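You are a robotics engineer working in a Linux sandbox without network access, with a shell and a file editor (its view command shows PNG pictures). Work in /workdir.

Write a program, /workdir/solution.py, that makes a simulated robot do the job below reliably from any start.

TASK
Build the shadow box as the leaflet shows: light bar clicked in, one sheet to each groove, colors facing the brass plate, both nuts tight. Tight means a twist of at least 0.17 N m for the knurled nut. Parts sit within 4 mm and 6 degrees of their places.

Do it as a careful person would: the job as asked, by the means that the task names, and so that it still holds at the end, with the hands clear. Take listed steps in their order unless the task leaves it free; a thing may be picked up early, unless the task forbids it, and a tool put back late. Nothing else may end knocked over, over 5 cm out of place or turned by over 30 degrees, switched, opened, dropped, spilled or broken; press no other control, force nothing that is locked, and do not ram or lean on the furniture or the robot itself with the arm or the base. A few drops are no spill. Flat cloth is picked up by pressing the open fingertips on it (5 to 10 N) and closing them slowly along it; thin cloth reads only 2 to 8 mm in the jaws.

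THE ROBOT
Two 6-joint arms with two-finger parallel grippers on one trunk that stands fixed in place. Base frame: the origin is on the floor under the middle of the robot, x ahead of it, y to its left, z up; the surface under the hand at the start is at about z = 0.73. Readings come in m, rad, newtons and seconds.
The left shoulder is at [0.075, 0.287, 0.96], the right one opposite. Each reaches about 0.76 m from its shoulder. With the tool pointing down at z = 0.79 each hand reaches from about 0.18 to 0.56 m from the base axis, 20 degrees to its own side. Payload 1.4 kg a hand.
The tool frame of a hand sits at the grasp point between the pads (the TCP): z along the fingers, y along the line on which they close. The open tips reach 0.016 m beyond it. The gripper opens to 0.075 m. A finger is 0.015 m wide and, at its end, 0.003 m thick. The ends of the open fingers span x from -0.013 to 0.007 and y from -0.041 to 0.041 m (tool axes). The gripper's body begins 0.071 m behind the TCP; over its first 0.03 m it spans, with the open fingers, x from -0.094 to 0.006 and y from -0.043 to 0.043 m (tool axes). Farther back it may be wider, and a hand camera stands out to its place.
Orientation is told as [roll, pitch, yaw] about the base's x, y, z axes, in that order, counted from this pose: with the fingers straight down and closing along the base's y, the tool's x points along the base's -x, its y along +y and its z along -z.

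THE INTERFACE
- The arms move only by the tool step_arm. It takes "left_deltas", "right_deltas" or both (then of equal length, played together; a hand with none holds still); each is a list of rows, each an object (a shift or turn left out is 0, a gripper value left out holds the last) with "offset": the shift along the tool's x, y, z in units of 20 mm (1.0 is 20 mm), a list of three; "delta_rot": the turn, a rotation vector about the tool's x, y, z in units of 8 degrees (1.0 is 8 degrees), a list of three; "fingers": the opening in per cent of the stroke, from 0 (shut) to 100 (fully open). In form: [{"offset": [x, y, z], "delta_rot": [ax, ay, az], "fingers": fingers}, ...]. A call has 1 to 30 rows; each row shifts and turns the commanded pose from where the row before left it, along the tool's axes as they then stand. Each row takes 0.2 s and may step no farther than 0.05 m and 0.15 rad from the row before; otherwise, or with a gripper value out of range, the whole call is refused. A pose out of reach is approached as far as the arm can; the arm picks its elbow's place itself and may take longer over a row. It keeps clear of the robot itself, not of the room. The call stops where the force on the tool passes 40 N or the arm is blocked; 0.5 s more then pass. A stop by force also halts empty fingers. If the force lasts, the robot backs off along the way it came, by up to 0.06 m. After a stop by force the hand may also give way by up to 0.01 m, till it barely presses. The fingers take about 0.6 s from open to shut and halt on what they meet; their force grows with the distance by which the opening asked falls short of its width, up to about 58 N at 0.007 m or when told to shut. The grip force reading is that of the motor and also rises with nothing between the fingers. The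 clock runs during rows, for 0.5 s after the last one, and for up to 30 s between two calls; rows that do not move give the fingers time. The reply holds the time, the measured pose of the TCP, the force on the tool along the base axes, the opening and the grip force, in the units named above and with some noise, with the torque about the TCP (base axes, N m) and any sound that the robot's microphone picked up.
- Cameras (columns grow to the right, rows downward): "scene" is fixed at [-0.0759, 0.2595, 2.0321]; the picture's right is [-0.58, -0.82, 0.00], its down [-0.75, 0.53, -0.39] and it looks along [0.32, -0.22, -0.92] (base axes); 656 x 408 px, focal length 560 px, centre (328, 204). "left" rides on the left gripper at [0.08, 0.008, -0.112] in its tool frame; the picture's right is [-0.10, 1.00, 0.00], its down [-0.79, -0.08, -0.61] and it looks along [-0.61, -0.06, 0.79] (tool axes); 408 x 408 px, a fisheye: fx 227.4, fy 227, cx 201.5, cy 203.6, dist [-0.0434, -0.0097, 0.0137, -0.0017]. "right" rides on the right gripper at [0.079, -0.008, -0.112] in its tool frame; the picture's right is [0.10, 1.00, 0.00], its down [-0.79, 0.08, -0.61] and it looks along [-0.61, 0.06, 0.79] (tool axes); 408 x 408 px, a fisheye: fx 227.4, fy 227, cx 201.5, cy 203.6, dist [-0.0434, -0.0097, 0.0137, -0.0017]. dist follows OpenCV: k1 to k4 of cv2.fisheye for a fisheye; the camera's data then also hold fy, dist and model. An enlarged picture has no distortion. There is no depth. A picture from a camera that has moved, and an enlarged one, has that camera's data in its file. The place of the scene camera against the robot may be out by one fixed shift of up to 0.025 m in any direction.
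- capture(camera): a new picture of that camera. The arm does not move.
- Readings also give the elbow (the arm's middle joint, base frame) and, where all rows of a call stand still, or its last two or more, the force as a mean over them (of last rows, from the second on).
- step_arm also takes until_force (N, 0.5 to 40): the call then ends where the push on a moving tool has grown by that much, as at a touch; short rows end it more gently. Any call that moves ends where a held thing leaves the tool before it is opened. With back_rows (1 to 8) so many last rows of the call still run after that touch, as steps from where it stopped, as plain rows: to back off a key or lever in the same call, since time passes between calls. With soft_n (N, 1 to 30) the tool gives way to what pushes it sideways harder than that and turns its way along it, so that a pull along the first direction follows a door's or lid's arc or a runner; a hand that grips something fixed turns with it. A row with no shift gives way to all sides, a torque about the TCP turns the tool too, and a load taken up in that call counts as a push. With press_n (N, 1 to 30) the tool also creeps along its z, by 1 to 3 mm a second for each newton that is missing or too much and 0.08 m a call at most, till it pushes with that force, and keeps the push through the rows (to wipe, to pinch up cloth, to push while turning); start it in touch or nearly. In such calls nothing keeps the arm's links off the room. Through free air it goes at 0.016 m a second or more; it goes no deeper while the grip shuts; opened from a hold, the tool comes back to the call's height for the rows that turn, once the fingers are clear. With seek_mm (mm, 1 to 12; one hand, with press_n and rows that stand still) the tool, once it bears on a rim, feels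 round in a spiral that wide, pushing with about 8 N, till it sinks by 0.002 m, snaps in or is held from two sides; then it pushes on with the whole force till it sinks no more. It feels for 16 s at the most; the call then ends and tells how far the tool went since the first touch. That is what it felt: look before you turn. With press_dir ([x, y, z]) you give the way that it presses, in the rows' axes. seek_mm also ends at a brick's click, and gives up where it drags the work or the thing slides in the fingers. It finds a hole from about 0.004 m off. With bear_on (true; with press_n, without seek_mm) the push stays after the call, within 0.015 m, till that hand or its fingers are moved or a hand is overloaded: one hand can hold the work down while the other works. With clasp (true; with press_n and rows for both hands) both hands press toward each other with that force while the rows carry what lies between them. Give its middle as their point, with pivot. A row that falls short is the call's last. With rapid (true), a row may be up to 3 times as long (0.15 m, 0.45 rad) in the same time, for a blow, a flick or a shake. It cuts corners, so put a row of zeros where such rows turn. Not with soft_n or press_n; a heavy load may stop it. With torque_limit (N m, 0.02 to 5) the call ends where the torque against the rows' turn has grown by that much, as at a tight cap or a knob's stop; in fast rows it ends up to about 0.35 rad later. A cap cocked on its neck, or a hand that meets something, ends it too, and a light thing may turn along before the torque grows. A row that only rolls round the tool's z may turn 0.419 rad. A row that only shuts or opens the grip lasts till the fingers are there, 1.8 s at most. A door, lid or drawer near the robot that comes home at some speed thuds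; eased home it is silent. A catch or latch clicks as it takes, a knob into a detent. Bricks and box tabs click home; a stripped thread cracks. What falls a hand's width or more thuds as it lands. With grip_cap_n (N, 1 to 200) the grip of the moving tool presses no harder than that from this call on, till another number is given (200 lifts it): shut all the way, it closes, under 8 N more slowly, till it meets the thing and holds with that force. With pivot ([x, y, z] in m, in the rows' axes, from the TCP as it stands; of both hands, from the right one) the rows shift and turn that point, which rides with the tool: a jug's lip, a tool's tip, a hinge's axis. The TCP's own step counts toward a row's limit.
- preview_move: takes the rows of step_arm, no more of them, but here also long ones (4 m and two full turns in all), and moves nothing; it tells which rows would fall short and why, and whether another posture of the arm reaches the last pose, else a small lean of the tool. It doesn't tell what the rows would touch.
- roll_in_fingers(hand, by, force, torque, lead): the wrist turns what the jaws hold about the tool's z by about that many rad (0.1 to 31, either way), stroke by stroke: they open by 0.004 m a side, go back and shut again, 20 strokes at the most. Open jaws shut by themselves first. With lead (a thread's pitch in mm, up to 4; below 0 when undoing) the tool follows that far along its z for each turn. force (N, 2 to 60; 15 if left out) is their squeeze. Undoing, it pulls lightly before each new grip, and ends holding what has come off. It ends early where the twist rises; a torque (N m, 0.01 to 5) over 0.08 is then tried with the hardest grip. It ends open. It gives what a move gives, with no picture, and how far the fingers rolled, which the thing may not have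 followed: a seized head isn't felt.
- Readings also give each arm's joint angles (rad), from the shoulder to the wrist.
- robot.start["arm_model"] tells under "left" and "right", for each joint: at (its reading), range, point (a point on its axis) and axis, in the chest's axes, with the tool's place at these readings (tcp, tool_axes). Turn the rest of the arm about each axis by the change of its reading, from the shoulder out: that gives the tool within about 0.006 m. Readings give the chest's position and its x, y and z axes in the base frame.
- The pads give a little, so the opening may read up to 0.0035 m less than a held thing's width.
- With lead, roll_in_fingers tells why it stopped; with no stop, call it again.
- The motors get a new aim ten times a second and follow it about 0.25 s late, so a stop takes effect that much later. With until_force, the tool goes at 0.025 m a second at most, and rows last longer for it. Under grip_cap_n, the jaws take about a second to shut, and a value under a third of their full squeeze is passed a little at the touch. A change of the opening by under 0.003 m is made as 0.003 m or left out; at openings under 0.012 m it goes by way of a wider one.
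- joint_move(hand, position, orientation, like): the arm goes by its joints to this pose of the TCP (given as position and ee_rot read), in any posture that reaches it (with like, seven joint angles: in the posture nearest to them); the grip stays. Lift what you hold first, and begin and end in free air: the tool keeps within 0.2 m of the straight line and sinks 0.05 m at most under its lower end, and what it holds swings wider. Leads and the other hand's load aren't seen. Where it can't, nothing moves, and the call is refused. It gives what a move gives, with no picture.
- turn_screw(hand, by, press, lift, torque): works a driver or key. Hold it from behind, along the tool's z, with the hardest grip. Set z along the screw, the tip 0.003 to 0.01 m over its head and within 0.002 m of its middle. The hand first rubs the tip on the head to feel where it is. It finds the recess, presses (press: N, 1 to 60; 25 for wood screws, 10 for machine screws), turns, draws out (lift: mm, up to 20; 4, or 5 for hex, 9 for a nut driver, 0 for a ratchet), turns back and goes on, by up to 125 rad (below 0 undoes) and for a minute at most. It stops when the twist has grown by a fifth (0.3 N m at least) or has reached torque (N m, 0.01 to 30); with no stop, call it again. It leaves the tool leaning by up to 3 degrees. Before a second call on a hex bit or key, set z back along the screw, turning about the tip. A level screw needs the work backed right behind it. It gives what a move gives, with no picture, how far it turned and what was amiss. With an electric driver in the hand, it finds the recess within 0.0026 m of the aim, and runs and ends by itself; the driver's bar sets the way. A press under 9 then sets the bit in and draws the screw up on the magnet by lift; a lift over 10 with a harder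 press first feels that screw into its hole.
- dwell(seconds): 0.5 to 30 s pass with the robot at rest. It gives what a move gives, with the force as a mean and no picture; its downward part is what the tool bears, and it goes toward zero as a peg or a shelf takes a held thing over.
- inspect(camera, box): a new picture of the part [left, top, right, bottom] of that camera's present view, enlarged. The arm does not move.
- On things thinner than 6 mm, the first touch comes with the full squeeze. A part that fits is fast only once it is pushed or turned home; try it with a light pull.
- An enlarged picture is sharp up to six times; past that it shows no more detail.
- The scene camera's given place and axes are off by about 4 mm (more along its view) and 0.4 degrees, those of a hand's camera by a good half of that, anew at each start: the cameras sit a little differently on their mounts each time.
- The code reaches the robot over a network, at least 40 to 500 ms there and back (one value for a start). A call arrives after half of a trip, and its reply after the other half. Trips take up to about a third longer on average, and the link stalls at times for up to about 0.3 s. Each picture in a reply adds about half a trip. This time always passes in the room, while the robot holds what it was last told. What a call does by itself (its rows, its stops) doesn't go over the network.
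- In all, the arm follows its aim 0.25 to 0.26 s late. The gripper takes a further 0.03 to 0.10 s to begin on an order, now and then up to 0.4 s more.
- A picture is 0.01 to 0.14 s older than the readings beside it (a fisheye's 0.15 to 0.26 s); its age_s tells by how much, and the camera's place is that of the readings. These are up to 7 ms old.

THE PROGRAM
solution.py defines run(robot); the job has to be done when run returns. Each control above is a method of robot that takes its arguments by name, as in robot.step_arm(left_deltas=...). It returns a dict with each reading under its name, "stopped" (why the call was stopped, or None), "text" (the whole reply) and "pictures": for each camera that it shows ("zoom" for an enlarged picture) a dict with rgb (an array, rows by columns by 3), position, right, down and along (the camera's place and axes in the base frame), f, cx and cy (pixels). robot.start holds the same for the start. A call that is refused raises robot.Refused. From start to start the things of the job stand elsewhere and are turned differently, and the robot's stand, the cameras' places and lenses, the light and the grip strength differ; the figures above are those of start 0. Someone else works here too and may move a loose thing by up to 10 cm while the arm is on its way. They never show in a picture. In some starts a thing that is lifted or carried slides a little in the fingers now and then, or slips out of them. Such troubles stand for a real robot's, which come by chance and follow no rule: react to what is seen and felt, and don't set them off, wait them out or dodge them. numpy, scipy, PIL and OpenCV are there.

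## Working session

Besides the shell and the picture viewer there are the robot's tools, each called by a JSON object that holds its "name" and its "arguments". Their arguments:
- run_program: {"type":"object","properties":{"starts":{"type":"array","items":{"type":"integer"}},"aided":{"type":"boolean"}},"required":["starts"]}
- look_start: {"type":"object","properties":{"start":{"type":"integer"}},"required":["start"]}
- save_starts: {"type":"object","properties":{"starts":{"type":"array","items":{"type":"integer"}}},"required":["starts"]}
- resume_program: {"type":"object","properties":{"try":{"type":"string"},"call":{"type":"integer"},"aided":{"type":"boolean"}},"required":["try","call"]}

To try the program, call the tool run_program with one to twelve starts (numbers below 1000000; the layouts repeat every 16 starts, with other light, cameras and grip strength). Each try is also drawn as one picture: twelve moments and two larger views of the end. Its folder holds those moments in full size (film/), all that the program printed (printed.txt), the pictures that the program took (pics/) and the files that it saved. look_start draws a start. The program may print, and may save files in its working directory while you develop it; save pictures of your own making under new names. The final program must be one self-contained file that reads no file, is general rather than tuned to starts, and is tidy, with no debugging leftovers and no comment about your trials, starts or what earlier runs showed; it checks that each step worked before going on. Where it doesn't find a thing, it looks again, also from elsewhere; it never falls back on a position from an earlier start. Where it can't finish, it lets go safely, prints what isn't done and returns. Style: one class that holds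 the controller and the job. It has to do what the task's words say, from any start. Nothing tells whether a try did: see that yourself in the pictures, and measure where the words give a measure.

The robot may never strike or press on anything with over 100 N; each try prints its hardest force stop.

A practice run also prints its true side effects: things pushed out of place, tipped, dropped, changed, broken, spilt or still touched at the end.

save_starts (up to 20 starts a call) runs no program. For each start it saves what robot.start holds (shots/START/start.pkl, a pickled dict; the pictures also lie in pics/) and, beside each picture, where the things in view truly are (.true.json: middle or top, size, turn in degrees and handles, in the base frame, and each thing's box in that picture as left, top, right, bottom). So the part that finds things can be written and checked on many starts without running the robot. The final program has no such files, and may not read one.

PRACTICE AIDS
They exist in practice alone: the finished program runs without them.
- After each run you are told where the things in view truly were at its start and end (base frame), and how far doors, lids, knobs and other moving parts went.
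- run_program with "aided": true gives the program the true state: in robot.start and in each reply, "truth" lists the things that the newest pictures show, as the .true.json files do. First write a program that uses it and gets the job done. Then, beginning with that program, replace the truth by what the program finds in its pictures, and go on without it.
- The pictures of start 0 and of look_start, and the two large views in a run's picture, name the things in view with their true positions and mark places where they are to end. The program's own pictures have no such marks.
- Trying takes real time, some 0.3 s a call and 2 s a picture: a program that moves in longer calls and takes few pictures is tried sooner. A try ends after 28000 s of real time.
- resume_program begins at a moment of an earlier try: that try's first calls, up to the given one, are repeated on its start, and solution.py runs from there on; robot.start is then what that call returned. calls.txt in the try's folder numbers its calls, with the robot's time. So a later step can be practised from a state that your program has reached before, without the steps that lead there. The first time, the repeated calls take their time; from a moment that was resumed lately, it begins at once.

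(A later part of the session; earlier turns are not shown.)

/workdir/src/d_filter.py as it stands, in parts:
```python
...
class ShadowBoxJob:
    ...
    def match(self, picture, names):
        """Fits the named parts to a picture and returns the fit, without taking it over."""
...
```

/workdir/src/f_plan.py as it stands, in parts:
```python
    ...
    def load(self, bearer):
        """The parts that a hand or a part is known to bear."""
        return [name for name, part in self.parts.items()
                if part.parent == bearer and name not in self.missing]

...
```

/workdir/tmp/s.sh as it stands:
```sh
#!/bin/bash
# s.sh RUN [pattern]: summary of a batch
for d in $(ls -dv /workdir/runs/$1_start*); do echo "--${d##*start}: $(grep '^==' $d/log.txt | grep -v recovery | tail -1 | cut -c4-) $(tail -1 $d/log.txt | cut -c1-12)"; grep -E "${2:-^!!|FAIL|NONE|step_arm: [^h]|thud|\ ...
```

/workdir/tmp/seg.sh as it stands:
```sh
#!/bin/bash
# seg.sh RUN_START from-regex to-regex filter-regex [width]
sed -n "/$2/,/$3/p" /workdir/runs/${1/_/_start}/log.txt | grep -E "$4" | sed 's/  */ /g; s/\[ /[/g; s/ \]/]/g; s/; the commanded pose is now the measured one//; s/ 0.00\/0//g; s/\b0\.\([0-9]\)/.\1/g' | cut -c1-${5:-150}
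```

{"name": "run_program", "arguments": {"starts": [33,34,35,38,39,40,41,42,43,44,45,46], "aided": true}}

```text
start 33: the program ran to its end; ended at 1484 s after 789 calls; force stops 0; side effects: none; picture: runs/041_start33/film.png
truly, at the start (base frame, m): shadow box plinth middle [0.403, -0.03, 0.813], turned 25.0 degrees; grooved side middle [0.332, 0.209, 0.801], turned -87.0 degrees; grooved side middle [0.482, 0.217, 0.801], turned -87.0 degrees; rabbit paper-cut middle [0.402, 0.346, 0.791], turned -87.0 degrees; cat paper-cut middle [0.526, 0.353, 0.791], turned -87.0 degrees; squirrel paper-cut middle [0.278, 0.339, 0.791], turned -87.0 degrees; fir paper-cut middle [0.464, 0.349, 0.791], turned -87.0 degrees; moon paper-cut middle [0.339, 0.343, 0.791], turned -87.0 degrees; front pane middle [0.486, -0.3, 0.791], turned -90.0 degrees; back board middle [0.536, -0.3, 0.791], turned -90.0 degrees; shadow box lid middle [0.327, -0.3, 0.753], turned -90.0 degrees; light bar middle [0.434, -0.3, 0.744], turned -90.0 degrees; knurled nut middle [0.473, -0.186, 0.742], turned -141.0 degrees; knurled nut middle [0.434, -0.401, 0.742], turned 90.0 degrees; woodwork tray middle [0.41, -0.3, 0.742], turned -90.0 degrees; paper-cut tray middle [0.402, 0.308, 0.742], turned -87.0 degrees
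truly, at the end (base frame, m): shadow box plinth middle [0.287, 0.005, 0.813], turned -90.0 degrees; grooved side middle [0.286, 0.083, 0.805], turned -90.0 degrees; grooved side middle [0.288, -0.073, 0.805], turned 90.0 degrees; rabbit paper-cut middle [0.26, 0.005, 0.813], turned -89.0 degrees; cat paper-cut middle [0.274, 0.003, 0.813], turned -89.0 degrees; squirrel paper-cut middle [0.288, 0.005, 0.813], turned -90.0 degrees; fir paper-cut middle [0.301, 0.004, 0.813], turned -89.0 degrees; moon paper-cut middle [0.315, 0.004, 0.813], turned -90.0 degrees; front pane middle [0.246, 0.006, 0.813], turned -89.0 degrees; shadow box lid middle [0.288, 0.004, 0.889], turned -90.0 degrees; knurled nut middle [0.286, 0.104, 0.89], turned 139.0 degrees; knurled nut middle [0.288, -0.094, 0.89], turned 33.0 degrees; paper-cut tray middle [0.402, 0.308, 0.742], turned -87.0 degrees; woodwork tray middle [0.41, -0.3, 0.742], turned -90.0 degrees
The shadow box is built.

start 34: the program ran to its end; ended at 1470 s after 765 calls; force stops 0; side effects: none; picture: runs/041_start34/film.png
truly, at the start (base frame, m): shadow box plinth middle [0.332, -0.071, 0.813], turned -37.0 degrees; grooved side middle [0.285, 0.145, 0.801], turned -90.0 degrees; grooved side middle [0.435, 0.145, 0.801], turned -90.0 degrees; rabbit paper-cut middle [0.362, 0.278, 0.791], turned -90.0 degrees; cat paper-cut middle [0.486, 0.278, 0.791], turned -90.0 degrees; squirrel paper-cut middle [0.238, 0.278, 0.791], turned -90.0 degrees; fir paper-cut middle [0.424, 0.278, 0.791], turned -90.0 degrees; moon paper-cut middle [0.299, 0.278, 0.791], turned -90.0 degrees; front pane middle [0.431, -0.354, 0.791], turned -89.0 degrees; back board middle [0.481, -0.353,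 0.791], turned -89.0 degrees; shadow box lid middle [0.272, -0.356, 0.753], turned -89.0 degrees; light bar middle [0.379, -0.355, 0.744], turned -89.0 degrees; knurled nut middle [0.44, -0.239, 0.742], turned 106.0 degrees; knurled nut middle [0.373, -0.256, 0.742], turned -40.0 degrees; woodwork tray middle [0.355, -0.355, 0.742], turned -89.0 degrees; paper-cut tray middle [0.36, 0.24, 0.742], turned -90.0 degrees
truly, at the end (base frame, m): shadow box plinth middle [0.285, -0.038, 0.813], turned -92.0 degrees; grooved side middle [0.287, 0.04, 0.805], turned -92.0 degrees; grooved side middle [0.283, -0.116, 0.805], turned 88.0 degrees; rabbit paper-cut middle [0.258, -0.036, 0.813], turned -92.0 degrees; cat paper-cut middle [0.271, -0.039, 0.813], turned -92.0 degrees; squirrel paper-cut middle [0.286, -0.038, 0.813], turned -92.0 degrees; fir paper-cut middle [0.299, -0.038, 0.813], turned -92.0 degrees; moon paper-cut middle [0.313, -0.038, 0.813], turned -92.0 degrees; front pane middle [0.244, -0.037, 0.813], turned -92.0 degrees; shadow box lid middle [0.286, -0.038, 0.889], turned -92.0 degrees; knurled nut middle [0.282, -0.137, 0.89], turned 61.0 degrees; knurled nut middle [0.288, 0.061, 0.89], turned -102.0 degrees; woodwork tray middle [0.355, -0.355, 0.742], turned -89.0 degrees; paper-cut tray middle [0.36, 0.24, 0.742], turned -90.0 degrees
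The shadow box is built.

start 35: the program ran to its end; ended at 1692 s after 786 calls; force stops 0; side effects: none; picture: runs/041_start35/film.png
truly, at the start (base frame, m): shadow box plinth middle [0.367, -0.042, 0.813], turned 25.0 degrees; grooved side middle [0.335, 0.145, 0.801], turned -90.0 degrees; grooved side middle [0.485, 0.145, 0.801], turned -90.0 degrees; rabbit paper-cut middle [0.412, 0.278, 0.791], turned -90.0 degrees; cat paper-cut middle [0.536, 0.278, 0.791], turned -90.0 degrees; squirrel paper-cut middle [0.288, 0.278, 0.791], turned -90.0 degrees; fir paper-cut middle [0.474, 0.278, 0.791], turned -90.0 degrees; moon paper-cut middle [0.349, 0.278, 0.791], turned -90.0 degrees; front pane middle [0.489, -0.35, 0.791], turned -90.0 degrees; back board middle [0.539, -0.35, 0.791], turned -90.0 degrees; shadow box lid middle [0.327, -0.35, 0.753], turned -90.0 degrees; light bar middle [0.434, -0.35, 0.744], turned -90.0 degrees; knurled nut middle [0.503, -0.236, 0.742], turned -97.0 degrees; knurled nut middle [0.434, -0.451, 0.742], turned 90.0 degrees; paper-cut tray middle [0.41, 0.24, 0.742], turned -90.0 degrees; woodwork tray middle [0.41, -0.35, 0.742], turned -90.0 degrees
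truly, at the end (base frame, m): shadow box plinth middle [0.288, -0.034, 0.813], turned -90.0 degrees; grooved side middle [0.287, 0.044, 0.805], turned -89.0 degrees; grooved side middle [0.289, -0.112, 0.805], turned 91.0 degrees; rabbit paper-cut middle [0.26, -0.034, 0.813], turned -90.0 degrees; cat paper-cut middle [0.274, -0.035, 0.813], turned -90.0 degrees; squirrel paper-cut middle [0.288, -0.034, 0.813], turned -90.0 degrees; fir paper-cut middle [0.302, -0.035, 0.813], turned -90.0 degrees; moon paper-cut middle [0.316, -0.034, 0.813], turned -90.0 degrees; front pane middle [0.246, -0.034, 0.813], turned -90.0 degrees; shadow box lid middle [0.288, -0.034, 0.889], turned -90.0 degrees; knurled nut middle [0.287, 0.065, 0.89], turned 162.0 degrees; knurled nut middle [0.289, -0.133, 0.89], turned 39.0 degrees; woodwork tray middle [0.41, -0.35, 0.742], turned -90.0 degrees; paper-cut tray middle [0.41, 0.24, 0.742], turned -90.0 degrees
The shadow box is built.

start 38: the program ran to its end; ended at 960 s after 560 calls; force stops 0; side effects: none; picture: runs/041_start38/film.png
truly, at the start (base frame, m): shadow box plinth middle [0.401, 0.011, 0.813], turned -28.0 degrees; grooved side middle [0.335, 0.195, 0.801], turned -90.0 degrees; grooved side middle [0.485, 0.195, 0.801], turned -90.0 degrees; rabbit paper-cut middle [0.412, 0.328, 0.791], turned -90.0 degrees; cat paper-cut middle [0.536, 0.328, 0.791], turned -90.0 degrees; squirrel paper-cut middle [0.288, 0.328, 0.791], turned -90.0 degrees; fir paper-cut middle [0.474, 0.328, 0.791], turned -90.0 degrees; moon paper-cut middle [0.349, 0.328, 0.791], turned -90.0 degrees; front pane middle [0.487, -0.3, 0.791], turned -89.0 degrees; back board middle [0.537, -0.299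, 0.791], turned -89.0 degrees; shadow box lid middle [0.324, -0.304, 0.753], turned -89.0 degrees; light bar middle [0.431, -0.302, 0.744], turned -89.0 degrees; knurled nut middle [0.469, -0.193, 0.742], turned -141.0 degrees; knurled nut middle [0.433, -0.403, 0.742], turned 91.0 degrees; woodwork tray middle [0.407, -0.302, 0.742], turned -89.0 degrees; paper-cut tray middle [0.41, 0.29, 0.742], turned -90.0 degrees
truly, at the end (base frame, m): shadow box plinth middle [0.3, -0.001, 0.813], turned -89.0 degrees; grooved side middle [0.299, 0.077, 0.805], turned -89.0 degrees; grooved side middle [0.301, -0.079, 0.805], turned 91.0 degrees; rabbit paper-cut middle [0.272, -0.001, 0.813], turned -89.0 degrees; cat paper-cut middle [0.286, -0.001, 0.813], turned -89.0 degrees; squirrel paper-cut middle [0.3, 0.001, 0.813], turned -89.0 degrees; fir paper-cut middle [0.314, -0.001, 0.813], turned -89.0 degrees; moon paper-cut middle [0.328, -0.001, 0.813], turned -89.0 degrees; front pane middle [0.259, 0.0, 0.813], turned -89.0 degrees; shadow box lid middle [0.301, -0.001, 0.889], turned -89.0 degrees; knurled nut middle [0.469, -0.193, 0.742], turned -141.0 degrees; knurled nut middle [0.314, -0.074, 0.89], turned 52.0 degrees; paper-cut tray middle [0.41, 0.29, 0.742], turned -90.0 degrees; woodwork tray middle [0.407, -0.302, 0.742], turned -89.0 degrees
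Setback: the right arm has stopped: stopped in row 8 (right hand): the held thing left the tool; the commanded pose is now the measured one.
Setback: the right nut is not seen on its rod.
Setback: the right nut is not seen on its rod.
Setback: the right nut is not seen on its rod.
Setback: the right nut is not seen on its rod.
Setback: the right nut is not seen on its rod.
Not done: run down the right nut, start the left nut, tighten the nuts, put the trays back.

start 39: the program ran to its end; ended at 1638 s after 814 calls; force stops 0; side effects: none; picture: runs/041_start39/film.png
truly, at the start (base frame, m): shadow box plinth middle [0.451, -0.071, 0.813], turned 87.0 degrees; grooved side middle [0.331, 0.113, 0.801], turned -86.0 degrees; grooved side middle [0.481, 0.123, 0.801], turned -86.0 degrees; rabbit paper-cut middle [0.399, 0.251, 0.791], turned -86.0 degrees; cat paper-cut middle [0.523, 0.259, 0.791], turned -86.0 degrees; squirrel paper-cut middle [0.275, 0.242, 0.791], turned -86.0 degrees; fir paper-cut middle [0.461, 0.255, 0.791], turned -86.0 degrees; moon paper-cut middle [0.336, 0.246, 0.791], turned -86.0 degrees; front pane middle [0.489, -0.4, 0.791], turned -90.0 degrees; back board middle [0.539, -0.4, 0.791], turned -90.0 degrees; shadow box lid middle [0.327, -0.4, 0.753], turned -90.0 degrees; light bar middle [0.434, -0.4, 0.744], turned -90.0 degrees; knurled nut middle [0.529, -0.293, 0.742], turned 24.0 degrees; knurled nut middle [0.464, -0.299, 0.742], turned 4.0 degrees; paper-cut tray middle [0.399, 0.213, 0.742], turned -86.0 degrees; woodwork tray middle [0.41, -0.4, 0.742], turned -90.0 degrees
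truly, at the end (base frame, m): shadow box plinth middle [0.286, -0.067, 0.813], turned -90.0 degrees; grooved side middle [0.286, 0.011, 0.805], turned -90.0 degrees; grooved side middle [0.287, -0.145, 0.805], turned 90.0 degrees; rabbit paper-cut middle [0.259, -0.067, 0.813], turned -90.0 degrees; cat paper-cut middle [0.273, -0.066, 0.813], turned -90.0 degrees; squirrel paper-cut middle [0.287, -0.066, 0.813], turned -90.0 degrees; fir paper-cut middle [0.3, -0.066, 0.813], turned -90.0 degrees; moon paper-cut middle [0.314, -0.068, 0.813], turned -90.0 degrees; front pane middle [0.245, -0.066, 0.813], turned -90.0 degrees; shadow box lid middle [0.286, -0.068, 0.889], turned -90.0 degrees; knurled nut middle [0.286, 0.032, 0.89], turned -74.0 degrees; knurled nut middle [0.287, -0.166, 0.89], turned -60.0 degrees; woodwork tray middle [0.41, -0.4, 0.742], turned -90.0 degrees; paper-cut tray middle [0.399, 0.213, 0.742], turned -86.0 degrees
The shadow box is built.

start 40: the program ran to its end; ended at 1518 s after 801 calls; force stops 0; side effects: none; picture: runs/041_start40/film.png
truly, at the start (base frame, m): shadow box plinth middle [0.328, -0.025, 0.813], turned 76.0 degrees; grooved side middle [0.28, 0.162, 0.801], turned -89.0 degrees; grooved side middle [0.43, 0.164, 0.801], turned -89.0 degrees; rabbit paper-cut middle [0.355, 0.296, 0.791], turned -89.0 degrees; cat paper-cut middle [0.479, 0.298, 0.791], turned -89.0 degrees; squirrel paper-cut middle [0.226, 0.294, 0.791], turned -89.0 degrees; fir paper-cut middle [0.417, 0.297, 0.791], turned -89.0 degrees; moon paper-cut middle [0.292, 0.295, 0.791], turned -89.0 degrees; front pane middle [0.439, -0.35, 0.791], turned -90.0 degrees; back board middle [0.489, -0.35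, 0.791], turned -90.0 degrees; shadow box lid middle [0.277, -0.35, 0.753], turned -90.0 degrees; light bar middle [0.384, -0.35, 0.744], turned -90.0 degrees; knurled nut middle [0.384, -0.249, 0.742], turned 90.0 degrees; knurled nut middle [0.455, -0.456, 0.742], turned 55.0 degrees; woodwork tray middle [0.36, -0.35, 0.742], turned -90.0 degrees; paper-cut tray middle [0.353, 0.258, 0.742], turned -89.0 degrees
truly, at the end (base frame, m): shadow box plinth middle [0.296, -0.025, 0.813], turned -91.0 degrees; grooved side middle [0.296, 0.053, 0.805], turned -91.0 degrees; grooved side middle [0.295, -0.103, 0.805], turned 89.0 degrees; rabbit paper-cut middle [0.267, -0.024, 0.813], turned -91.0 degrees; cat paper-cut middle [0.282, -0.024, 0.813], turned -90.0 degrees; squirrel paper-cut middle [0.296, -0.028, 0.813], turned -91.0 degrees; fir paper-cut middle [0.31, -0.027, 0.813], turned -91.0 degrees; moon paper-cut middle [0.324, -0.025, 0.813], turned -90.0 degrees; front pane middle [0.254, -0.024, 0.813], turned -91.0 degrees; shadow box lid middle [0.296, -0.026, 0.889], turned -91.0 degrees; knurled nut middle [0.294, -0.124, 0.89], turned 36.0 degrees; knurled nut middle [0.297, 0.074, 0.89], turned 5.0 degrees; woodwork tray middle [0.36, -0.35, 0.742], turned -90.0 degrees; paper-cut tray middle [0.353, 0.258, 0.742], turned -89.0 degrees
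The shadow box is built.

start 41: the program ran to its end; ended at 1565 s after 811 calls; force stops 0; side effects: none; picture: runs/041_start41/film.png
truly, at the start (base frame, m): shadow box plinth middle [0.303, 0.01, 0.813], turned -6.0 degrees; grooved side middle [0.235, 0.195, 0.801], turned -90.0 degrees; grooved side middle [0.385, 0.195, 0.801], turned -90.0 degrees; rabbit paper-cut middle [0.312, 0.328, 0.791], turned -90.0 degrees; cat paper-cut middle [0.436, 0.328, 0.791], turned -90.0 degrees; squirrel paper-cut middle [0.188, 0.328, 0.791], turned -90.0 degrees; fir paper-cut middle [0.374, 0.328, 0.791], turned -90.0 degrees; moon paper-cut middle [0.249, 0.328, 0.791], turned -90.0 degrees; front pane middle [0.385, -0.288, 0.791], turned -90.0 degrees; back board middle [0.435, -0.289, 0.791], turned -90.0 degrees; shadow box lid middle [0.222, -0.287, 0.753], turned -90.0 degrees; light bar middle [0.315, -0.265, 0.739], turned 87.0 degrees; knurled nut middle [0.431, -0.402, 0.742], turned -17.0 degrees; knurled nut middle [0.328, -0.389, 0.742], turned 90.0 degrees; woodwork tray middle [0.305, -0.288, 0.742], turned -90.0 degrees; paper-cut tray middle [0.31, 0.29, 0.742], turned -90.0 degrees
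truly, at the end (base frame, m): shadow box plinth middle [0.281, 0.003, 0.813], turned -89.0 degrees; grooved side middle [0.279, 0.081, 0.805], turned -89.0 degrees; grooved side middle [0.283, -0.075, 0.805], turned 91.0 degrees; rabbit paper-cut middle [0.253, 0.003, 0.813], turned -88.0 degrees; cat paper-cut middle [0.267, 0.001, 0.813], turned -89.0 degrees; squirrel paper-cut middle [0.28, 0.004, 0.813], turned -88.0 degrees; fir paper-cut middle [0.295, 0.003, 0.813], turned -89.0 degrees; moon paper-cut middle [0.309, 0.004, 0.813], turned -89.0 degrees; front pane middle [0.239, 0.002, 0.813], turned -89.0 degrees; shadow box lid middle [0.281, 0.003, 0.889], turned -89.0 degrees; knurled nut middle [0.278, 0.102, 0.89], turned -98.0 degrees; knurled nut middle [0.283, -0.096, 0.89], turned 40.0 degrees; woodwork tray middle [0.305, -0.288, 0.742], turned -90.0 degrees; paper-cut tray middle [0.333, 0.288, 0.742], turned -89.0 degrees
The shadow box is built.

start 42: the program ran to its end; ended at 1661 s after 901 calls; force stops 0; side effects: none; picture: runs/041_start42/film.png
truly, at the start (base frame, m): shadow box plinth middle [0.48, -0.045, 0.813], turned 77.0 degrees; grooved side middle [0.385, 0.145, 0.801], turned -90.0 degrees; grooved side middle [0.535, 0.145, 0.801], turned -90.0 degrees; rabbit paper-cut middle [0.462, 0.278, 0.791], turned -90.0 degrees; cat paper-cut middle [0.586, 0.278, 0.791], turned -90.0 degrees; squirrel paper-cut middle [0.338, 0.278, 0.791], turned -90.0 degrees; fir paper-cut middle [0.524, 0.278, 0.791], turned -90.0 degrees; moon paper-cut middle [0.399, 0.278, 0.791], turned -90.0 degrees; front pane middle [0.539, -0.35, 0.791], turned -90.0 degrees; back board middle [0.589, -0.35, 0.791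], turned -90.0 degrees; shadow box lid middle [0.377, -0.35, 0.753], turned -90.0 degrees; light bar middle [0.484, -0.35, 0.744], turned -90.0 degrees; knurled nut middle [0.559, -0.242, 0.742], turned -30.0 degrees; knurled nut middle [0.484, -0.451, 0.742], turned 90.0 degrees; woodwork tray middle [0.46, -0.35, 0.742], turned -90.0 degrees; paper-cut tray middle [0.46, 0.24, 0.742], turned -90.0 degrees
truly, at the end (base frame, m): shadow box plinth middle [0.331, -0.03, 0.813], turned -90.0 degrees; grooved side middle [0.331, 0.048, 0.805], turned -89.0 degrees; grooved side middle [0.332, -0.108, 0.805], turned 90.0 degrees; rabbit paper-cut middle [0.303, -0.03, 0.813], turned -89.0 degrees; cat paper-cut middle [0.317, -0.03, 0.813], turned -89.0 degrees; squirrel paper-cut middle [0.332, -0.032, 0.813], turned -90.0 degrees; fir paper-cut middle [0.345, -0.03, 0.813], turned -90.0 degrees; moon paper-cut middle [0.359, -0.031, 0.813], turned -90.0 degrees; front pane middle [0.289, -0.03, 0.813], turned -89.0 degrees; shadow box lid middle [0.332, -0.031, 0.889], turned -90.0 degrees; knurled nut middle [0.331, 0.069, 0.89], turned -98.0 degrees; knurled nut middle [0.332, -0.129, 0.89], turned 51.0 degrees; woodwork tray middle [0.43, -0.355, 0.742], turned -90.0 degrees; paper-cut tray middle [0.458, 0.238, 0.742], turned -91.0 degrees
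The shadow box is built.

start 43: the program ran to its end; ended at 1705 s after 858 calls; force stops 0; side effects: none; picture: runs/041_start43/film.png
truly, at the start (base frame, m): shadow box plinth middle [0.46, 0.08, 0.813], turned -168.0 degrees; grooved side middle [0.381, 0.257, 0.801], turned -90.0 degrees; grooved side middle [0.531, 0.258, 0.801], turned -90.0 degrees; rabbit paper-cut middle [0.457, 0.39, 0.791], turned -90.0 degrees; cat paper-cut middle [0.581, 0.391, 0.791], turned -90.0 degrees; squirrel paper-cut middle [0.333, 0.39, 0.791], turned -90.0 degrees; fir paper-cut middle [0.519, 0.391, 0.791], turned -90.0 degrees; moon paper-cut middle [0.395, 0.39, 0.791], turned -90.0 degrees; front pane middle [0.539, -0.25, 0.791], turned -90.0 degrees; back board middle [0.589, -0.25, 0.791], turned -90.0 degrees; shadow box lid middle [0.377, -0.25, 0.753], turned -90.0 degrees; light bar middle [0.484, -0.25, 0.744], turned -90.0 degrees; knurled nut middle [0.467, -0.145, 0.742], turned 157.0 degrees; knurled nut middle [0.513, -0.355, 0.742], turned 90.0 degrees; paper-cut tray middle [0.455, 0.352, 0.742], turned -90.0 degrees; woodwork tray middle [0.46, -0.25, 0.742], turned -90.0 degrees
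truly, at the end (base frame, m): shadow box plinth middle [0.335, 0.033, 0.813], turned -88.0 degrees; grooved side middle [0.332, 0.111, 0.805], turned -87.0 degrees; grooved side middle [0.339, -0.045, 0.805], turned 92.0 degrees; rabbit paper-cut middle [0.307, 0.032, 0.813], turned -87.0 degrees; cat paper-cut middle [0.322, 0.033, 0.813], turned -87.0 degrees; squirrel paper-cut middle [0.335, 0.033, 0.813], turned -87.0 degrees; fir paper-cut middle [0.35, 0.032, 0.813], turned -87.0 degrees; moon paper-cut middle [0.364, 0.035, 0.813], turned -87.0 degrees; front pane middle [0.294, 0.031, 0.813], turned -87.0 degrees; shadow box lid middle [0.335, 0.032, 0.889], turned -87.0 degrees; knurled nut middle [0.331, 0.132, 0.89], turned 164.0 degrees; knurled nut middle [0.34, -0.066, 0.89], turned 40.0 degrees; paper-cut tray middle [0.449, 0.348, 0.742], turned -92.0 degrees; woodwork tray middle [0.463, -0.25, 0.742], turned -90.0 degrees
The shadow box is built.

start 44: the program ran to its end; ended at 1602 s after 894 calls; force stops 0; side effects: none; picture: runs/041_start44/film.png
truly, at the start (base frame, m): shadow box plinth middle [0.488, -0.068, 0.813], turned 166.0 degrees; grooved side middle [0.435, 0.145, 0.801], turned -90.0 degrees; grooved side middle [0.585, 0.145, 0.801], turned -90.0 degrees; rabbit paper-cut middle [0.512, 0.278, 0.791], turned -90.0 degrees; cat paper-cut middle [0.636, 0.278, 0.791], turned -90.0 degrees; squirrel paper-cut middle [0.388, 0.278, 0.791], turned -90.0 degrees; fir paper-cut middle [0.574, 0.278, 0.791], turned -90.0 degrees; moon paper-cut middle [0.449, 0.278, 0.791], turned -90.0 degrees; front pane middle [0.589, -0.35, 0.791], turned -90.0 degrees; back board middle [0.639, -0.35, 0.791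], turned -90.0 degrees; shadow box lid middle [0.427, -0.35, 0.753], turned -90.0 degrees; light bar middle [0.534, -0.35, 0.744], turned -90.0 degrees; knurled nut middle [0.534, -0.249, 0.742], turned 90.0 degrees; knurled nut middle [0.608, -0.455, 0.742], turned 126.0 degrees; woodwork tray middle [0.51, -0.35, 0.742], turned -90.0 degrees; paper-cut tray middle [0.51, 0.24, 0.742], turned -90.0 degrees
truly, at the end (base frame, m): shadow box plinth middle [0.381, -0.03, 0.813], turned -91.0 degrees; grooved side middle [0.38, -0.108, 0.805], turned 89.0 degrees; rabbit paper-cut middle [0.353, -0.028, 0.813], turned -91.0 degrees; cat paper-cut middle [0.368, -0.03, 0.813], turned -91.0 degrees; squirrel paper-cut middle [0.381, -0.03, 0.813], turned -91.0 degrees; front pane middle [0.339, -0.027, 0.813], turned -90.0 degrees; shadow box lid middle [0.381, -0.03, 0.889], turned -91.0 degrees; knurled nut middle [0.38, -0.129, 0.89], turned 41.0 degrees; knurled nut middle [0.383, 0.069, 0.89], turned -44.0 degrees; woodwork tray middle [0.509, -0.353, 0.742], turned -90.0 degrees
Setback: the fingers have missed the paper tray.
The shadow box is built.

start 45: the program ran to its end; ended at 1504 s after 768 calls; force stops 0; side effects: none; picture: runs/041_start45/film.png
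truly, at the start (base frame, m): shadow box plinth middle [0.424, -0.09, 0.813], turned -104.0 degrees; grooved side middle [0.335, 0.095, 0.801], turned -90.0 degrees; grooved side middle [0.485, 0.095, 0.801], turned -90.0 degrees; rabbit paper-cut middle [0.412, 0.228, 0.791], turned -90.0 degrees; cat paper-cut middle [0.536, 0.228, 0.791], turned -90.0 degrees; squirrel paper-cut middle [0.288, 0.228, 0.791], turned -90.0 degrees; fir paper-cut middle [0.474, 0.228, 0.791], turned -90.0 degrees; moon paper-cut middle [0.349, 0.228, 0.791], turned -90.0 degrees; front pane middle [0.489, -0.4, 0.791], turned -90.0 degrees; back board middle [0.539, -0.4, 0.791], turned -90.0 degrees; shadow box lid middle [0.327, -0.4, 0.753], turned -90.0 degrees; light bar middle [0.434, -0.4, 0.744], turned -90.0 degrees; knurled nut middle [0.43, -0.289, 0.742], turned 80.0 degrees; knurled nut middle [0.456, -0.489, 0.742], turned 117.0 degrees; paper-cut tray middle [0.41, 0.19, 0.742], turned -90.0 degrees; woodwork tray middle [0.41, -0.4, 0.742], turned -90.0 degrees
truly, at the end (base frame, m): shadow box plinth middle [0.29, -0.079, 0.813], turned -90.0 degrees; grooved side middle [0.289, -0.001, 0.805], turned -90.0 degrees; grooved side middle [0.29, -0.157, 0.805], turned 90.0 degrees; rabbit paper-cut middle [0.261, -0.078, 0.813], turned -90.0 degrees; cat paper-cut middle [0.276, -0.08, 0.813], turned -90.0 degrees; squirrel paper-cut middle [0.29, -0.08, 0.813], turned -90.0 degrees; fir paper-cut middle [0.303, -0.08, 0.813], turned -90.0 degrees; moon paper-cut middle [0.317, -0.079, 0.813], turned -90.0 degrees; front pane middle [0.248, -0.077, 0.813], turned -90.0 degrees; shadow box lid middle [0.289, -0.079, 0.889], turned -90.0 degrees; knurled nut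 middle [0.29, -0.178, 0.89], turned 2.0 degrees; knurled nut middle [0.289, 0.02, 0.89], turned 52.0 degrees; woodwork tray middle [0.41, -0.4, 0.742], turned -90.0 degrees; paper-cut tray middle [0.41, 0.19, 0.742], turned -90.0 degrees
The shadow box is built.

start 46: the program ran to its end; ended at 1491 s after 773 calls; force stops 0; side effects: none; picture: runs/041_start46/film.png
truly, at the start (base frame, m): shadow box plinth middle [0.379, -0.006, 0.813], turned 175.0 degrees; grooved side middle [0.284, 0.189, 0.801], turned -89.0 degrees; grooved side middle [0.434, 0.192, 0.801], turned -89.0 degrees; rabbit paper-cut middle [0.359, 0.323, 0.791], turned -89.0 degrees; cat paper-cut middle [0.483, 0.326, 0.791], turned -89.0 degrees; squirrel paper-cut middle [0.235, 0.32, 0.791], turned -89.0 degrees; fir paper-cut middle [0.421, 0.324, 0.791], turned -89.0 degrees; moon paper-cut middle [0.296, 0.322, 0.791], turned -89.0 degrees; front pane middle [0.433, -0.289, 0.791], turned -90.0 degrees; back board middle [0.483, -0.289, 0.791], turned -90.0 degrees; shadow box lid middle [0.271, -0.289, 0.753], turned -90.0 degrees; light bar middle [0.378, -0.289, 0.744], turned -90.0 degrees; knurled nut middle [0.43, -0.178, 0.742], turned 145.0 degrees; knurled nut middle [0.378, -0.39, 0.742], turned 90.0 degrees; woodwork tray middle [0.354, -0.289, 0.742], turned -90.0 degrees; paper-cut tray middle [0.357, 0.285, 0.742], turned -89.0 degrees
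truly, at the end (base frame, m): shadow box plinth middle [0.295, 0.0, 0.813], turned -91.0 degrees; grooved side middle [0.295, 0.078, 0.805], turned -90.0 degrees; grooved side middle [0.294, -0.078, 0.805], turned 89.0 degrees; rabbit paper-cut middle [0.267, 0.0, 0.813], turned -91.0 degrees; cat paper-cut middle [0.281, -0.001, 0.813], turned -91.0 degrees; squirrel paper-cut middle [0.295, -0.002, 0.813], turned -91.0 degrees; fir paper-cut middle [0.308, -0.001, 0.813], turned -91.0 degrees; moon paper-cut middle [0.323, -0.001, 0.813], turned -91.0 degrees; front pane middle [0.253, 0.0, 0.813], turned -91.0 degrees; shadow box lid middle [0.295, -0.001, 0.889], turned -91.0 degrees; knurled nut middle [0.296, 0.099, 0.89], turned 62.0 degrees; knurled nut middle [0.294, -0.099, 0.89], turned 34.0 degrees; paper-cut tray middle [0.357, 0.285, 0.742], turned -89.0 degrees; woodwork tray middle [0.354, -0.289, 0.742], turned -90.0 degrees
The shadow box is built.
```

```bash
cd /workdir && N=6 W=150 tmp/s.sh 041 '^!!|FAIL|step_arm: [^hs]|thud' | grep -v '^--.*trays back' ; tmp/seg.sh 041_38 'put on the lid: check' 'run down' 'see|rel|off|grip|watch|!!|truth|pick|move|step_arm' 150 | head -60
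```

```text
 see[185] right q0.42/0.41/0.42 n358 s1.6 FAIL right nut [0. 0. 0.] [0. -0. 0.]; plinth [0. 0. 0.] [0. 0. 0.] 0.41/51 0.74/159 0.00/0 0.00/0 0.65/148
 see[186] right q0.43/0.41/0.39 n346 s1.6 FAIL right nut [0. -0. -0.] [0. 0. 0.]; plinth [-0. 0. 0.] [-0. -0. 0.] 0.43/51 0.60/152 0.00/0 0.00/0 0.63/
--38: start the right nut: checkpoint 489 t=827 cpu=67 end t=960
!! right nut: the right arm has stopped: stopped in row 8 (right hand): the held thing left the tool @start_nut>bring>bring>travel>swing>play>play
 see[151] right q0.20/0.20/0.22 n345 s4.2 FAIL right nut [0. 0. 0.] [0. 0. 0.]; plinth [-0. 0. -0.] [0. 0. 0.] 0.20/51 0.82/146 0.00/0 0.00/0 0.70/148
 see[151] right q0.34/0.32/0.33 n50 s0.6 FAIL right nut [0. 0. 0.] [0. 0. 0.] 
!! right nut: the right nut is not seen on its rod @screw>wind_back>sight_nut
 see[163] right q0.11/0.08/0.11 n355 s1.3 FAIL right nut [0. -0. 0.] [-0. 0. 0.]; plinth [-0. -0. 0.] [-0. 0. -0.] 0.08/51 0.57/154 0.00/0 0.00/0 0.51
 see[163] right q0.08/0.18/0.19 n51 s0.9 FAIL right nut [0. -0. 0.] [-0. 0. 0.] 
 #456 step_arm: left hand out of reach, approached as far as the arm can: row 21 (row 21: the arm would meet the robot's body; short by 0.004 m and 0.
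 #332 step_arm: right hand out of reach, approached as far as the arm can: row 22 (row 22: the arm would meet the robot's body; short by 0.004 m and 0
 see[101] left q0.27/0.29 n695 s0.9 FAIL moon [-0. -0. 0.] [0. -0. 0.]; plinth [-0. -0. 0.] [-0. 0. 0.] 0.29/160 0.87/186 0.81/126 0.77/223
 see[48] right q0.36/0.39 n330 s2.0 FAIL light bar [-0. 0. -0.] [-0. 0. 0.]; plinth [0. -0. 0.] [-0. 0. 0.] 0.39/212 0.58/118
!! trays back: the fingers have missed the paper tray @return_trays>slide_tray>drag>take_hold
 grip right 32.0 -> 33.8 (0 N)
 move#453 right rows 20 at [421 -408 788] lag [1.1 -1.2 -.7 -.2 .2 .1] F [1.1 -.7 .5] Tz -.05 gap 33.8
 see[143] right q0.76 n174 s0.9 right nut [-2.2 -2.9 -.6] [-.03 .02 .53] 
 move#455 right rows 6 at [419 -409 776] lag [.5 1.4 .4 .3 -.1 -.2] F [.3 0. .1] Tz -.03 gap 33.8
 see[144] right q0.84 n176 s0.6 right nut [.2 .1 -.3] [-.03 .06 .32] 
 move#457 right rows 7 at [419 -409 753] lag [-.3 .8 -.4 .3 -.2 -.1] F [-1. 1.2 1.7] Tz -.04 gap 33.8
 grip right .0 -> 21.2 (57 N)
 move#459 right rows 1 at [419 -409 754] lag [.5 .1 1. -0. 0. 0.] F [.8 .1 -1.4] Tz -.05 gap 21.2
 truth#460 knurled nut [433 -403 781 91 1]
 move#460 right rows 8 at [419 -409 793] lag [0. .1 -1.1 .1 .3 -.1] F [0. .7 -2.6] Tz -.04 gap 21.2
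 #461 step_arm: stopped in row 8 (right hand): the held thing left the tool
 truth#461 knurled nut [431 -255 742 -91 180]
 move#461 right rows 17 at [409 -266 860] lag [0. 0. 0. 0. 0. 0.] F [0. -.5 -.3] Tz .05 gap .0
!! right nut: the right arm has stopped: stopped in row 8 (right hand): the held thing left the tool @start_nut>bring>bring>travel>swing>play>play
 ?? model off: wood tray [13. 4. 0.] right nut [22. 11. -106.]
 move#463 left rows 1 at [213 440 1021] lag [1. .1 -.5 0. -.3 -.4] F [1.4 .4 1.1] Tz .00 gap 75.1
 move#464 right rows 1 at [409 -266 859] lag [-0. -.2 .1 -0. -0. -.1] F [.2 .7 -1.1] Tz .01 gap .0
 move#465 right rows 6 at [409 -267 879] lag [0. -.4 .6 0. -.2 -.1] F [-.3 .4 -1.1] Tz -.02 gap .0
 grip right .0 -> .0 (43 N)
 move#467 right rows 12 at [409 -296 1000] lag [-0. .3 .5 .2 -.3 .1] F [.1 .4 -.6] Tz -.03 gap .0
 pick[146] right right nut at [418. -261. 735.] -160 .78 ev 33/34
 grip right 32.0 -> 32.0 (0 N)
 move#471 right rows 14 at [418 -262 788] lag [.1 -1.4 -.5 -.5 .3 -.2] F [-.8 -.5 .1] Tz .04 gap 32.0
 see[147] right q0.71/.75 n176 s1.9 right nut [.8 1. -3.3] [.03 -.1 .01] 
 move#473 right rows 6 at [418 -261 774] lag [-.1 .3 0. -0. .1 .3] F [.3 .5 .8] Tz -.05 gap 32.0
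 see[148] right q0.77 n176 s1.3 right nut [-.3 -.3 -.9] [.01 -.04 -.23] 
 move#475 right rows 7 at [418 -261 752] lag [.3 .5 .9 0. -.2 .1] F [0. -.2 2.8] Tz .03 gap 32.0
 grip right .0 -> 21.2 (56 N)
 move#477 right rows 1 at [418 -260 753] lag [.3 1.3 .9 -.1 -.1 .2] F [1.5 .2 .4] Tz .01 gap 21.2
 truth#478 knurled nut [432 -255 780 -91 180]
 move#478 right rows 8 at [418 -260 791] lag [-.1 -.6 -1.8 -0. .1 -.1] F [.8 .1 -.9] Tz .01 gap 21.2
 truth#479 knurled nut [303 -100 941 -91 179]
 move#479 right rows 15 at [288 -103 951] lag [-.7 .4 -.4 .1 .2 0.] F [2.2 .3 .3] Tz .01 gap 21.2
 see[149] right q0.65/.65/.66/.65/.65/.69/.49/.46/.55/.44/.56/.35 n400 s2.0 right nut [.1 0. -.4] [.09 -.36 -.03]; plinth [-1.4 -1.4 1.1] [.02 .12 -.0
 rel [-.3 .8 47.8] [.02 -.62 .07]
 truth#481 knurled nut [302 -99 916 -91 179]
 move#481 right rows 7 at [288 -102 925] lag [-0. .4 -.1 .1 -.1 -.2] F [.4 .1 .6] Tz .04 gap 21.2
 see[150] right q0.63/.62/.60/.63/.61/.62/.27/.35/.24/.36/.52/.38 n434 s0.6 right nut [-0. -0. -0.] [0. -.02 -0.]; plinth [-.3 0. -.2] [.06 .02 .08] .
 rel [-0. -.3 23.2] [-.08 .01 -.28]
 truth#483 knurled nut [302 -99 910 -91 179]
 move#483 right rows 4 at [288 -103 919] lag [.3 -.1 -1.5 -.1 .2 0.] F [0. -.2 -.1] Tz -.02 gap 21.2
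 off right nut [-.1 .3 -1.5] [.01 -.25 0.]
 truth#484 knurled nut [301 -99 903 -91 179]
 move#484 right rows 7 at [288 -103 912] lag [.1 .1 1.7 0. .1 0.] F [.1 -.8 1.4] Tz .01 gap 21.2
 off right nut [-0. -.1 9.7] [-.06 -.08 .01]
 truth#485 knurled nut [301 -99 894 -91 179]
 move#485 right rows 2 at [288 -103 903] lag [.1 -.1 .3 0. .1 0.] F [-.2 -.8 -.3] Tz .01 gap 21.2
 off right nut [0. .1 .3] [-.06 -.07 .01]
 move#486 right rows 3 at [288 -103 903] lag [0. -.2 .2 0. .1 0.] F [-.2 -1. 1.3] Tz -.03 gap 21.2
 off right nut [.2 .2 .2] [-.06 -.07 .01]
 move#487 right rows 1 at [288 -103 903] lag [-.1 -.4 .4 -0. 0. -.1] F [-.7 -.6 -.9] Tz .02 gap 21.2
 grip right 38.0 -> 38.3 (0 N)
 move#490 right rows 18 at [289 -102 909] lag [1.7 .8 .4 .2 -.1 -.2] F [.2 .8 .5] Tz -.02 gap 38.3
 see[151] right q0.20/.20/.22 n345 s4.2 FAIL right nut [0. 0. 0.] [0. 0. 0.]; plinth [-0. 0. -0.] [0. 0. 0.] .20/51 .82/146 .70/148
 see[151] right q0.34/.32/.33 n50 s0.6 FAIL right nut [0. 0. 0.] [0. 0. 0.] 
!! right nut: the right nut is not seen on its rod @screw>wind_back>sight_nut
 ?? model off: wood tray [13. 4. 0.] front pane [14. 4. 1.] right nut [13. 3. -5.]
 move#493 left rows 1 at [213 439 1020] lag [.4 -.3 -.3 0. 0. -.1] F [0. 1.9 .4] Tz -.03 gap 75.1
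 move#494 right rows 1 at [289 -102 909] lag [-.1 -0. 0. -0. -0. -.1] F [.4 1.6 -1.] Tz -.02 gap 38.3
 grip right .0 -> 21.1 (56 N)
```

```bash
cd /workdir && cat > tmp/sl.py <<'E'
import glob,re,sys,numpy as np
for d in sorted(sum([glob.glob('runs/%s_start*'%r) for r in sys.argv[1:]],[])):
    out=[];held=None;prev=''
    for l in open(d+'/log.txt'):
        if 'left the tool' in l and l.startswith('!!'): out.append('OUT:'+l[3:].split(':')[0])
        m=re.match(r' see\[(\d+)\] (\w+) q(\S+) n\d+ s\S+ ([a-z ]+) \[([^\]]*)\] \[([^\]]*)\]; plinth \[([^\]]*)\] \[([^\]]*)\]',l)
        if m:
            a,b,c,e=[np.array(m[k].split(),float) for k in (5,6,7,8)]
            q=[float(x) for x in m[3].split('/')]
            if len(q)>2 and max(q[2:3]+q[4:])>max(q[:2])+.05 and max(abs(a).max()/5,abs(b).max()/2.5)>1: out.append('%s[%s] %.0fmm %.0fdeg'%(m[4],m[1],abs(a).max(),abs(b).max()))
    if out: print(d[5:],'; '.join(out))
E
python3 tmp/sl.py 037 039 041; tmp/seg.sh 041_44 'tighten the nuts: check' 'before recov' 'see|grip|move|!!|truth' 150 | head -40 | tail -22
```

```text
037_start19 lid[167] 5mm 3deg
039_start23 left side[116] 7mm 4deg; left side[117] 5mm 4deg; left side[118] 14mm 5deg; back board[139] 30mm 12deg; back board[140] 31mm 13deg; moon[155] 6mm 1deg; moon[170] 12mm 1deg; lid[242] 6mm 3deg; lid[252] 3mm 5deg; lid[254] 2mm 8deg; lid[257] 2mm 7deg; lid[258] 3mm 6deg; lid[260] 14mm 1deg
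039_start25 lid[173] 1mm 3deg; lid[176] 6mm 3deg
039_start26 rabbit[184] 10mm 1deg; rabbit[185] 13mm 1deg; front pane[213] 9mm 1deg; lid[287] 6mm 2deg
039_start27 light bar[65] 2mm 3deg; light bar[66] 2mm 3deg
039_start28 OUT:left side; OUT:right nut; OUT:right nut; right nut[204] 2mm 3deg
039_start30 moon[104] 8mm 1deg
039_start31 back board[87] 10mm 4deg; left nut[170] 0mm 3deg
039_start32 light bar[58] 14mm 0deg; lid[173] 5mm 3deg
039_start36 OUT:right side
039_start37 back board[92] 5mm 3deg
041_start33 left nut[163] 2mm 3deg
041_start38 OUT:right nut
041_start44 left nut[171] 1mm 3deg
 move#839 right rows 26 at [216 -442 1017] lag [6.2 -1.5 -2.4 .5 .3 1.1] F [1.6 -.4 .5] Tz -.01 gap 37.4
 grip left 9.3 -> 9.4 (0 N)
 move#841 left rows 23 at [261 244 787] lag [7.8 5.2 .3 .3 -.3 .8] F [-.2 .3 -.4] Tz -.01 gap 9.4
 see[195] left q0.81 n1283 s1.1 paper tray [.8 .8 .5] [.05 .27 -.35] 
 move#843 left rows 6 at [259 245 772] lag [5.6 6.5 -1.2 .1 -.3 .7] F [1.1 .3 1.1] Tz .01 gap 9.4
 see[196] left q0.80 n1261 s0.6 paper tray [-.4 -0. -0.] [-.04 -.02 .07] 
 move#845 left rows 7 at [261 243 757] lag [7.6 5. 5.6 .5 -.6 .5] F [-.8 -.5 9.7] Tz -.05 gap 9.7
 grip left .0 -> .0 (39 N)
 grip left 9.3 -> 10.1 (0 N)
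!! trays back: the fingers have missed the paper tray @return_trays>slide_tray>drag>take_hold
```

```bash
cd /workdir && tmp/seg.sh 041_44 'start the left nut: check' 'before recov' 'move.*left|stroke|stopped' 130 | tail -24 | cut -c1-110; python3 - <<'E'
import pickle,glob,numpy as np
np.set_printoptions(precision=2,suppress=True,linewidth=150)
for f in sorted(glob.glob('/workdir/runs/041_start44/ck_*.pkl'),key=lambda f:int(f.split('_')[-1][:-4]))[-5:]:
    d=pickle.load(open(f,'rb'));a=d['arms']['left'];s=np.r_[np.ones(6),[1e3]*3,[57.3]*3,1,1,1]
    print(f[-10:],a.lag*s,np.sqrt(np.diag(a.trust))[6:12]*s[6:12])
E
```

```text
 move#799 left rows 5 at [385 65 904] lag [-1.1 .2 1. .1 .1 -.1] F [1. -.4 1.4] Tz -.01 gap 37.4
 move#801 left rows 3 at [386 65 904] lag [-.2 .5 .9 -.1 .1 -.2] F [.2 .1 .2] Tz -.04 gap 37.4
 move#803 left rows 3 at [387 66 903] lag [.5 1.5 -.7 .3 -0. .1] F [1.9 -.9 11.4] Tz .01 gap 22.0
 move#804 left rows 29 at [386 67 897] lag [-1.2 2. -6.9 .4 .6 1.6] F [1.4 -.4 7.8] Tz .15 gap 21.2
 move#805 left rows 1 at [387 67 898] lag [1.6 .3 .8 .1 -.4 .2] F [-.8 -.6 .2] Tz .04 gap 21.2
 stroke left nut 210 turned 209 False h -.0 [(.889, -91.0), (.89, 44.0), (.89, -44.0)]
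 move#808 left rows 31 at [387 65 901] lag [.7 .4 -1.8 0. -0. -.3] F [1.2 -.7 -.4] Tz -.08 gap 38.2
 move#810 left rows 3 at [386 65 903] lag [-.6 -.1 -.4 .2 .1 .1] F [1. -.3 -.3] Tz -.02 gap 38.2
 move#812 left rows 3 at [386 66 901] lag [-.6 .6 -1.8 .5 .1 .1] F [.2 -.3 7.] Tz .00 gap 21.2
 #813 step_arm: stopped in row 3 (left hand): the torque grew by the amount asked
 move#813 left rows 29 at [386 65 902] lag [0. 0. 0. 0. 0. 0.] F [2.5 -1.2 2.4] Tz -.08 gap 21.6
 move#814 left rows 1 at [386 66 901] lag [-.4 .6 -2.4 .6 .5 2.7] F [-.9 -1.1 11.2] Tz .33 gap 21.6
 move#815 left rows 1 at [385 66 900] lag [-.9 .3 -2.6 .5 .3 4.1] F [-.8 .8 9.4] Tz .49 gap 21.6
 move#816 left rows 1 at [385 65 900] lag [-1.1 .1 -3. .5 .6 3.4] F [-3.4 1.1 9.3] Tz .48 gap 22.0
 move#817 left rows 1 at [385 65 900] lag [-1.3 -0. -3.3 .5 .5 3.] F [-2.9 .3 7.9] Tz .34 gap 22.0
 move#818 left rows 1 at [385 65 901] lag [.1 -.6 1.6 -.4 -.2 .4] F [2.6 -.9 2.1] Tz -.07 gap 22.0
 stroke left nut 210 turned 11 True h .2 [(.889, -91.0), (.89, 44.0), (.89, -44.0)]
 move#820 left rows 7 at [383 67 927] lag [-.9 1.2 -1.8 -0. .1 .4] F [.5 .4 -.8] Tz -.01 gap 37.8
 move#821 left rows 24 at [206 439 1022] lag [-4. -.6 1.6 .6 0. .8] F [1.4 1.2 .8] Tz .01 gap 37.8
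 #830 step_arm: stopped in row 3 (right hand): the torque grew by the amount asked
 stroke right nut 210 turned 10 True h .4 [(.889, -91.0), (.89, 41.0), (.89, -44.0)]
 move#841 left rows 23 at [261 244 787] lag [7.8 5.2 .3 .3 -.3 .8] F [-.2 .3 -.4] Tz -.01 gap 9.4
 move#843 left rows 6 at [259 245 772] lag [5.6 6.5 -1.2 .1 -.3 .7] F [1.1 .3 1.1] Tz .01 gap 9.4
 move#845 left rows 7 at [261 243 757] lag [7.6 5. 5.6 .5 -.6 .5] F [-.8 -.5 9.7] Tz -.05 gap 9.7
ck_616.pkl [ 1.19  0.87  0.77  1.02  0.6   1.09 -1.    1.28  0.4   0.05 -0.06  0.13 -0.01 -0.02  0.17] [0.58 0.53 0.64 0.13 0.14 0.13]
ck_653.pkl [ 1.15  0.84  0.75  0.88  0.54  1.07 -0.79  1.47  0.22 -0.03 -0.08 -0.04  0.01 -0.02  0.77] [0.65 0.69 1.17 0.15 0.16 0.17]
ck_838.pkl [ 0.87  0.87  0.75  0.89  0.37  1.13  4.86  0.68  0.78 -0.38 -0.07 -0.71 -0.01  0.05  0.17] [0.67 0.64 0.69 0.16 0.18 0.16]
ck_848.pkl [ 0.94  0.87  0.75  0.79  0.42  1.09  1.91 -1.94  0.66 -0.36 -0.1  -0.99 -0.    0.04  0.11] [0.96 0.9  0.9  0.21 0.21 0.19]
ck_894.pkl [ 0.83  0.91  0.87  0.74  0.59  1.11 -1.41 -4.74  1.49 -0.87  0.3  -1.01  0.    0.02  0.05] [0.84 0.83 0.8  0.18 0.18 0.18]
```

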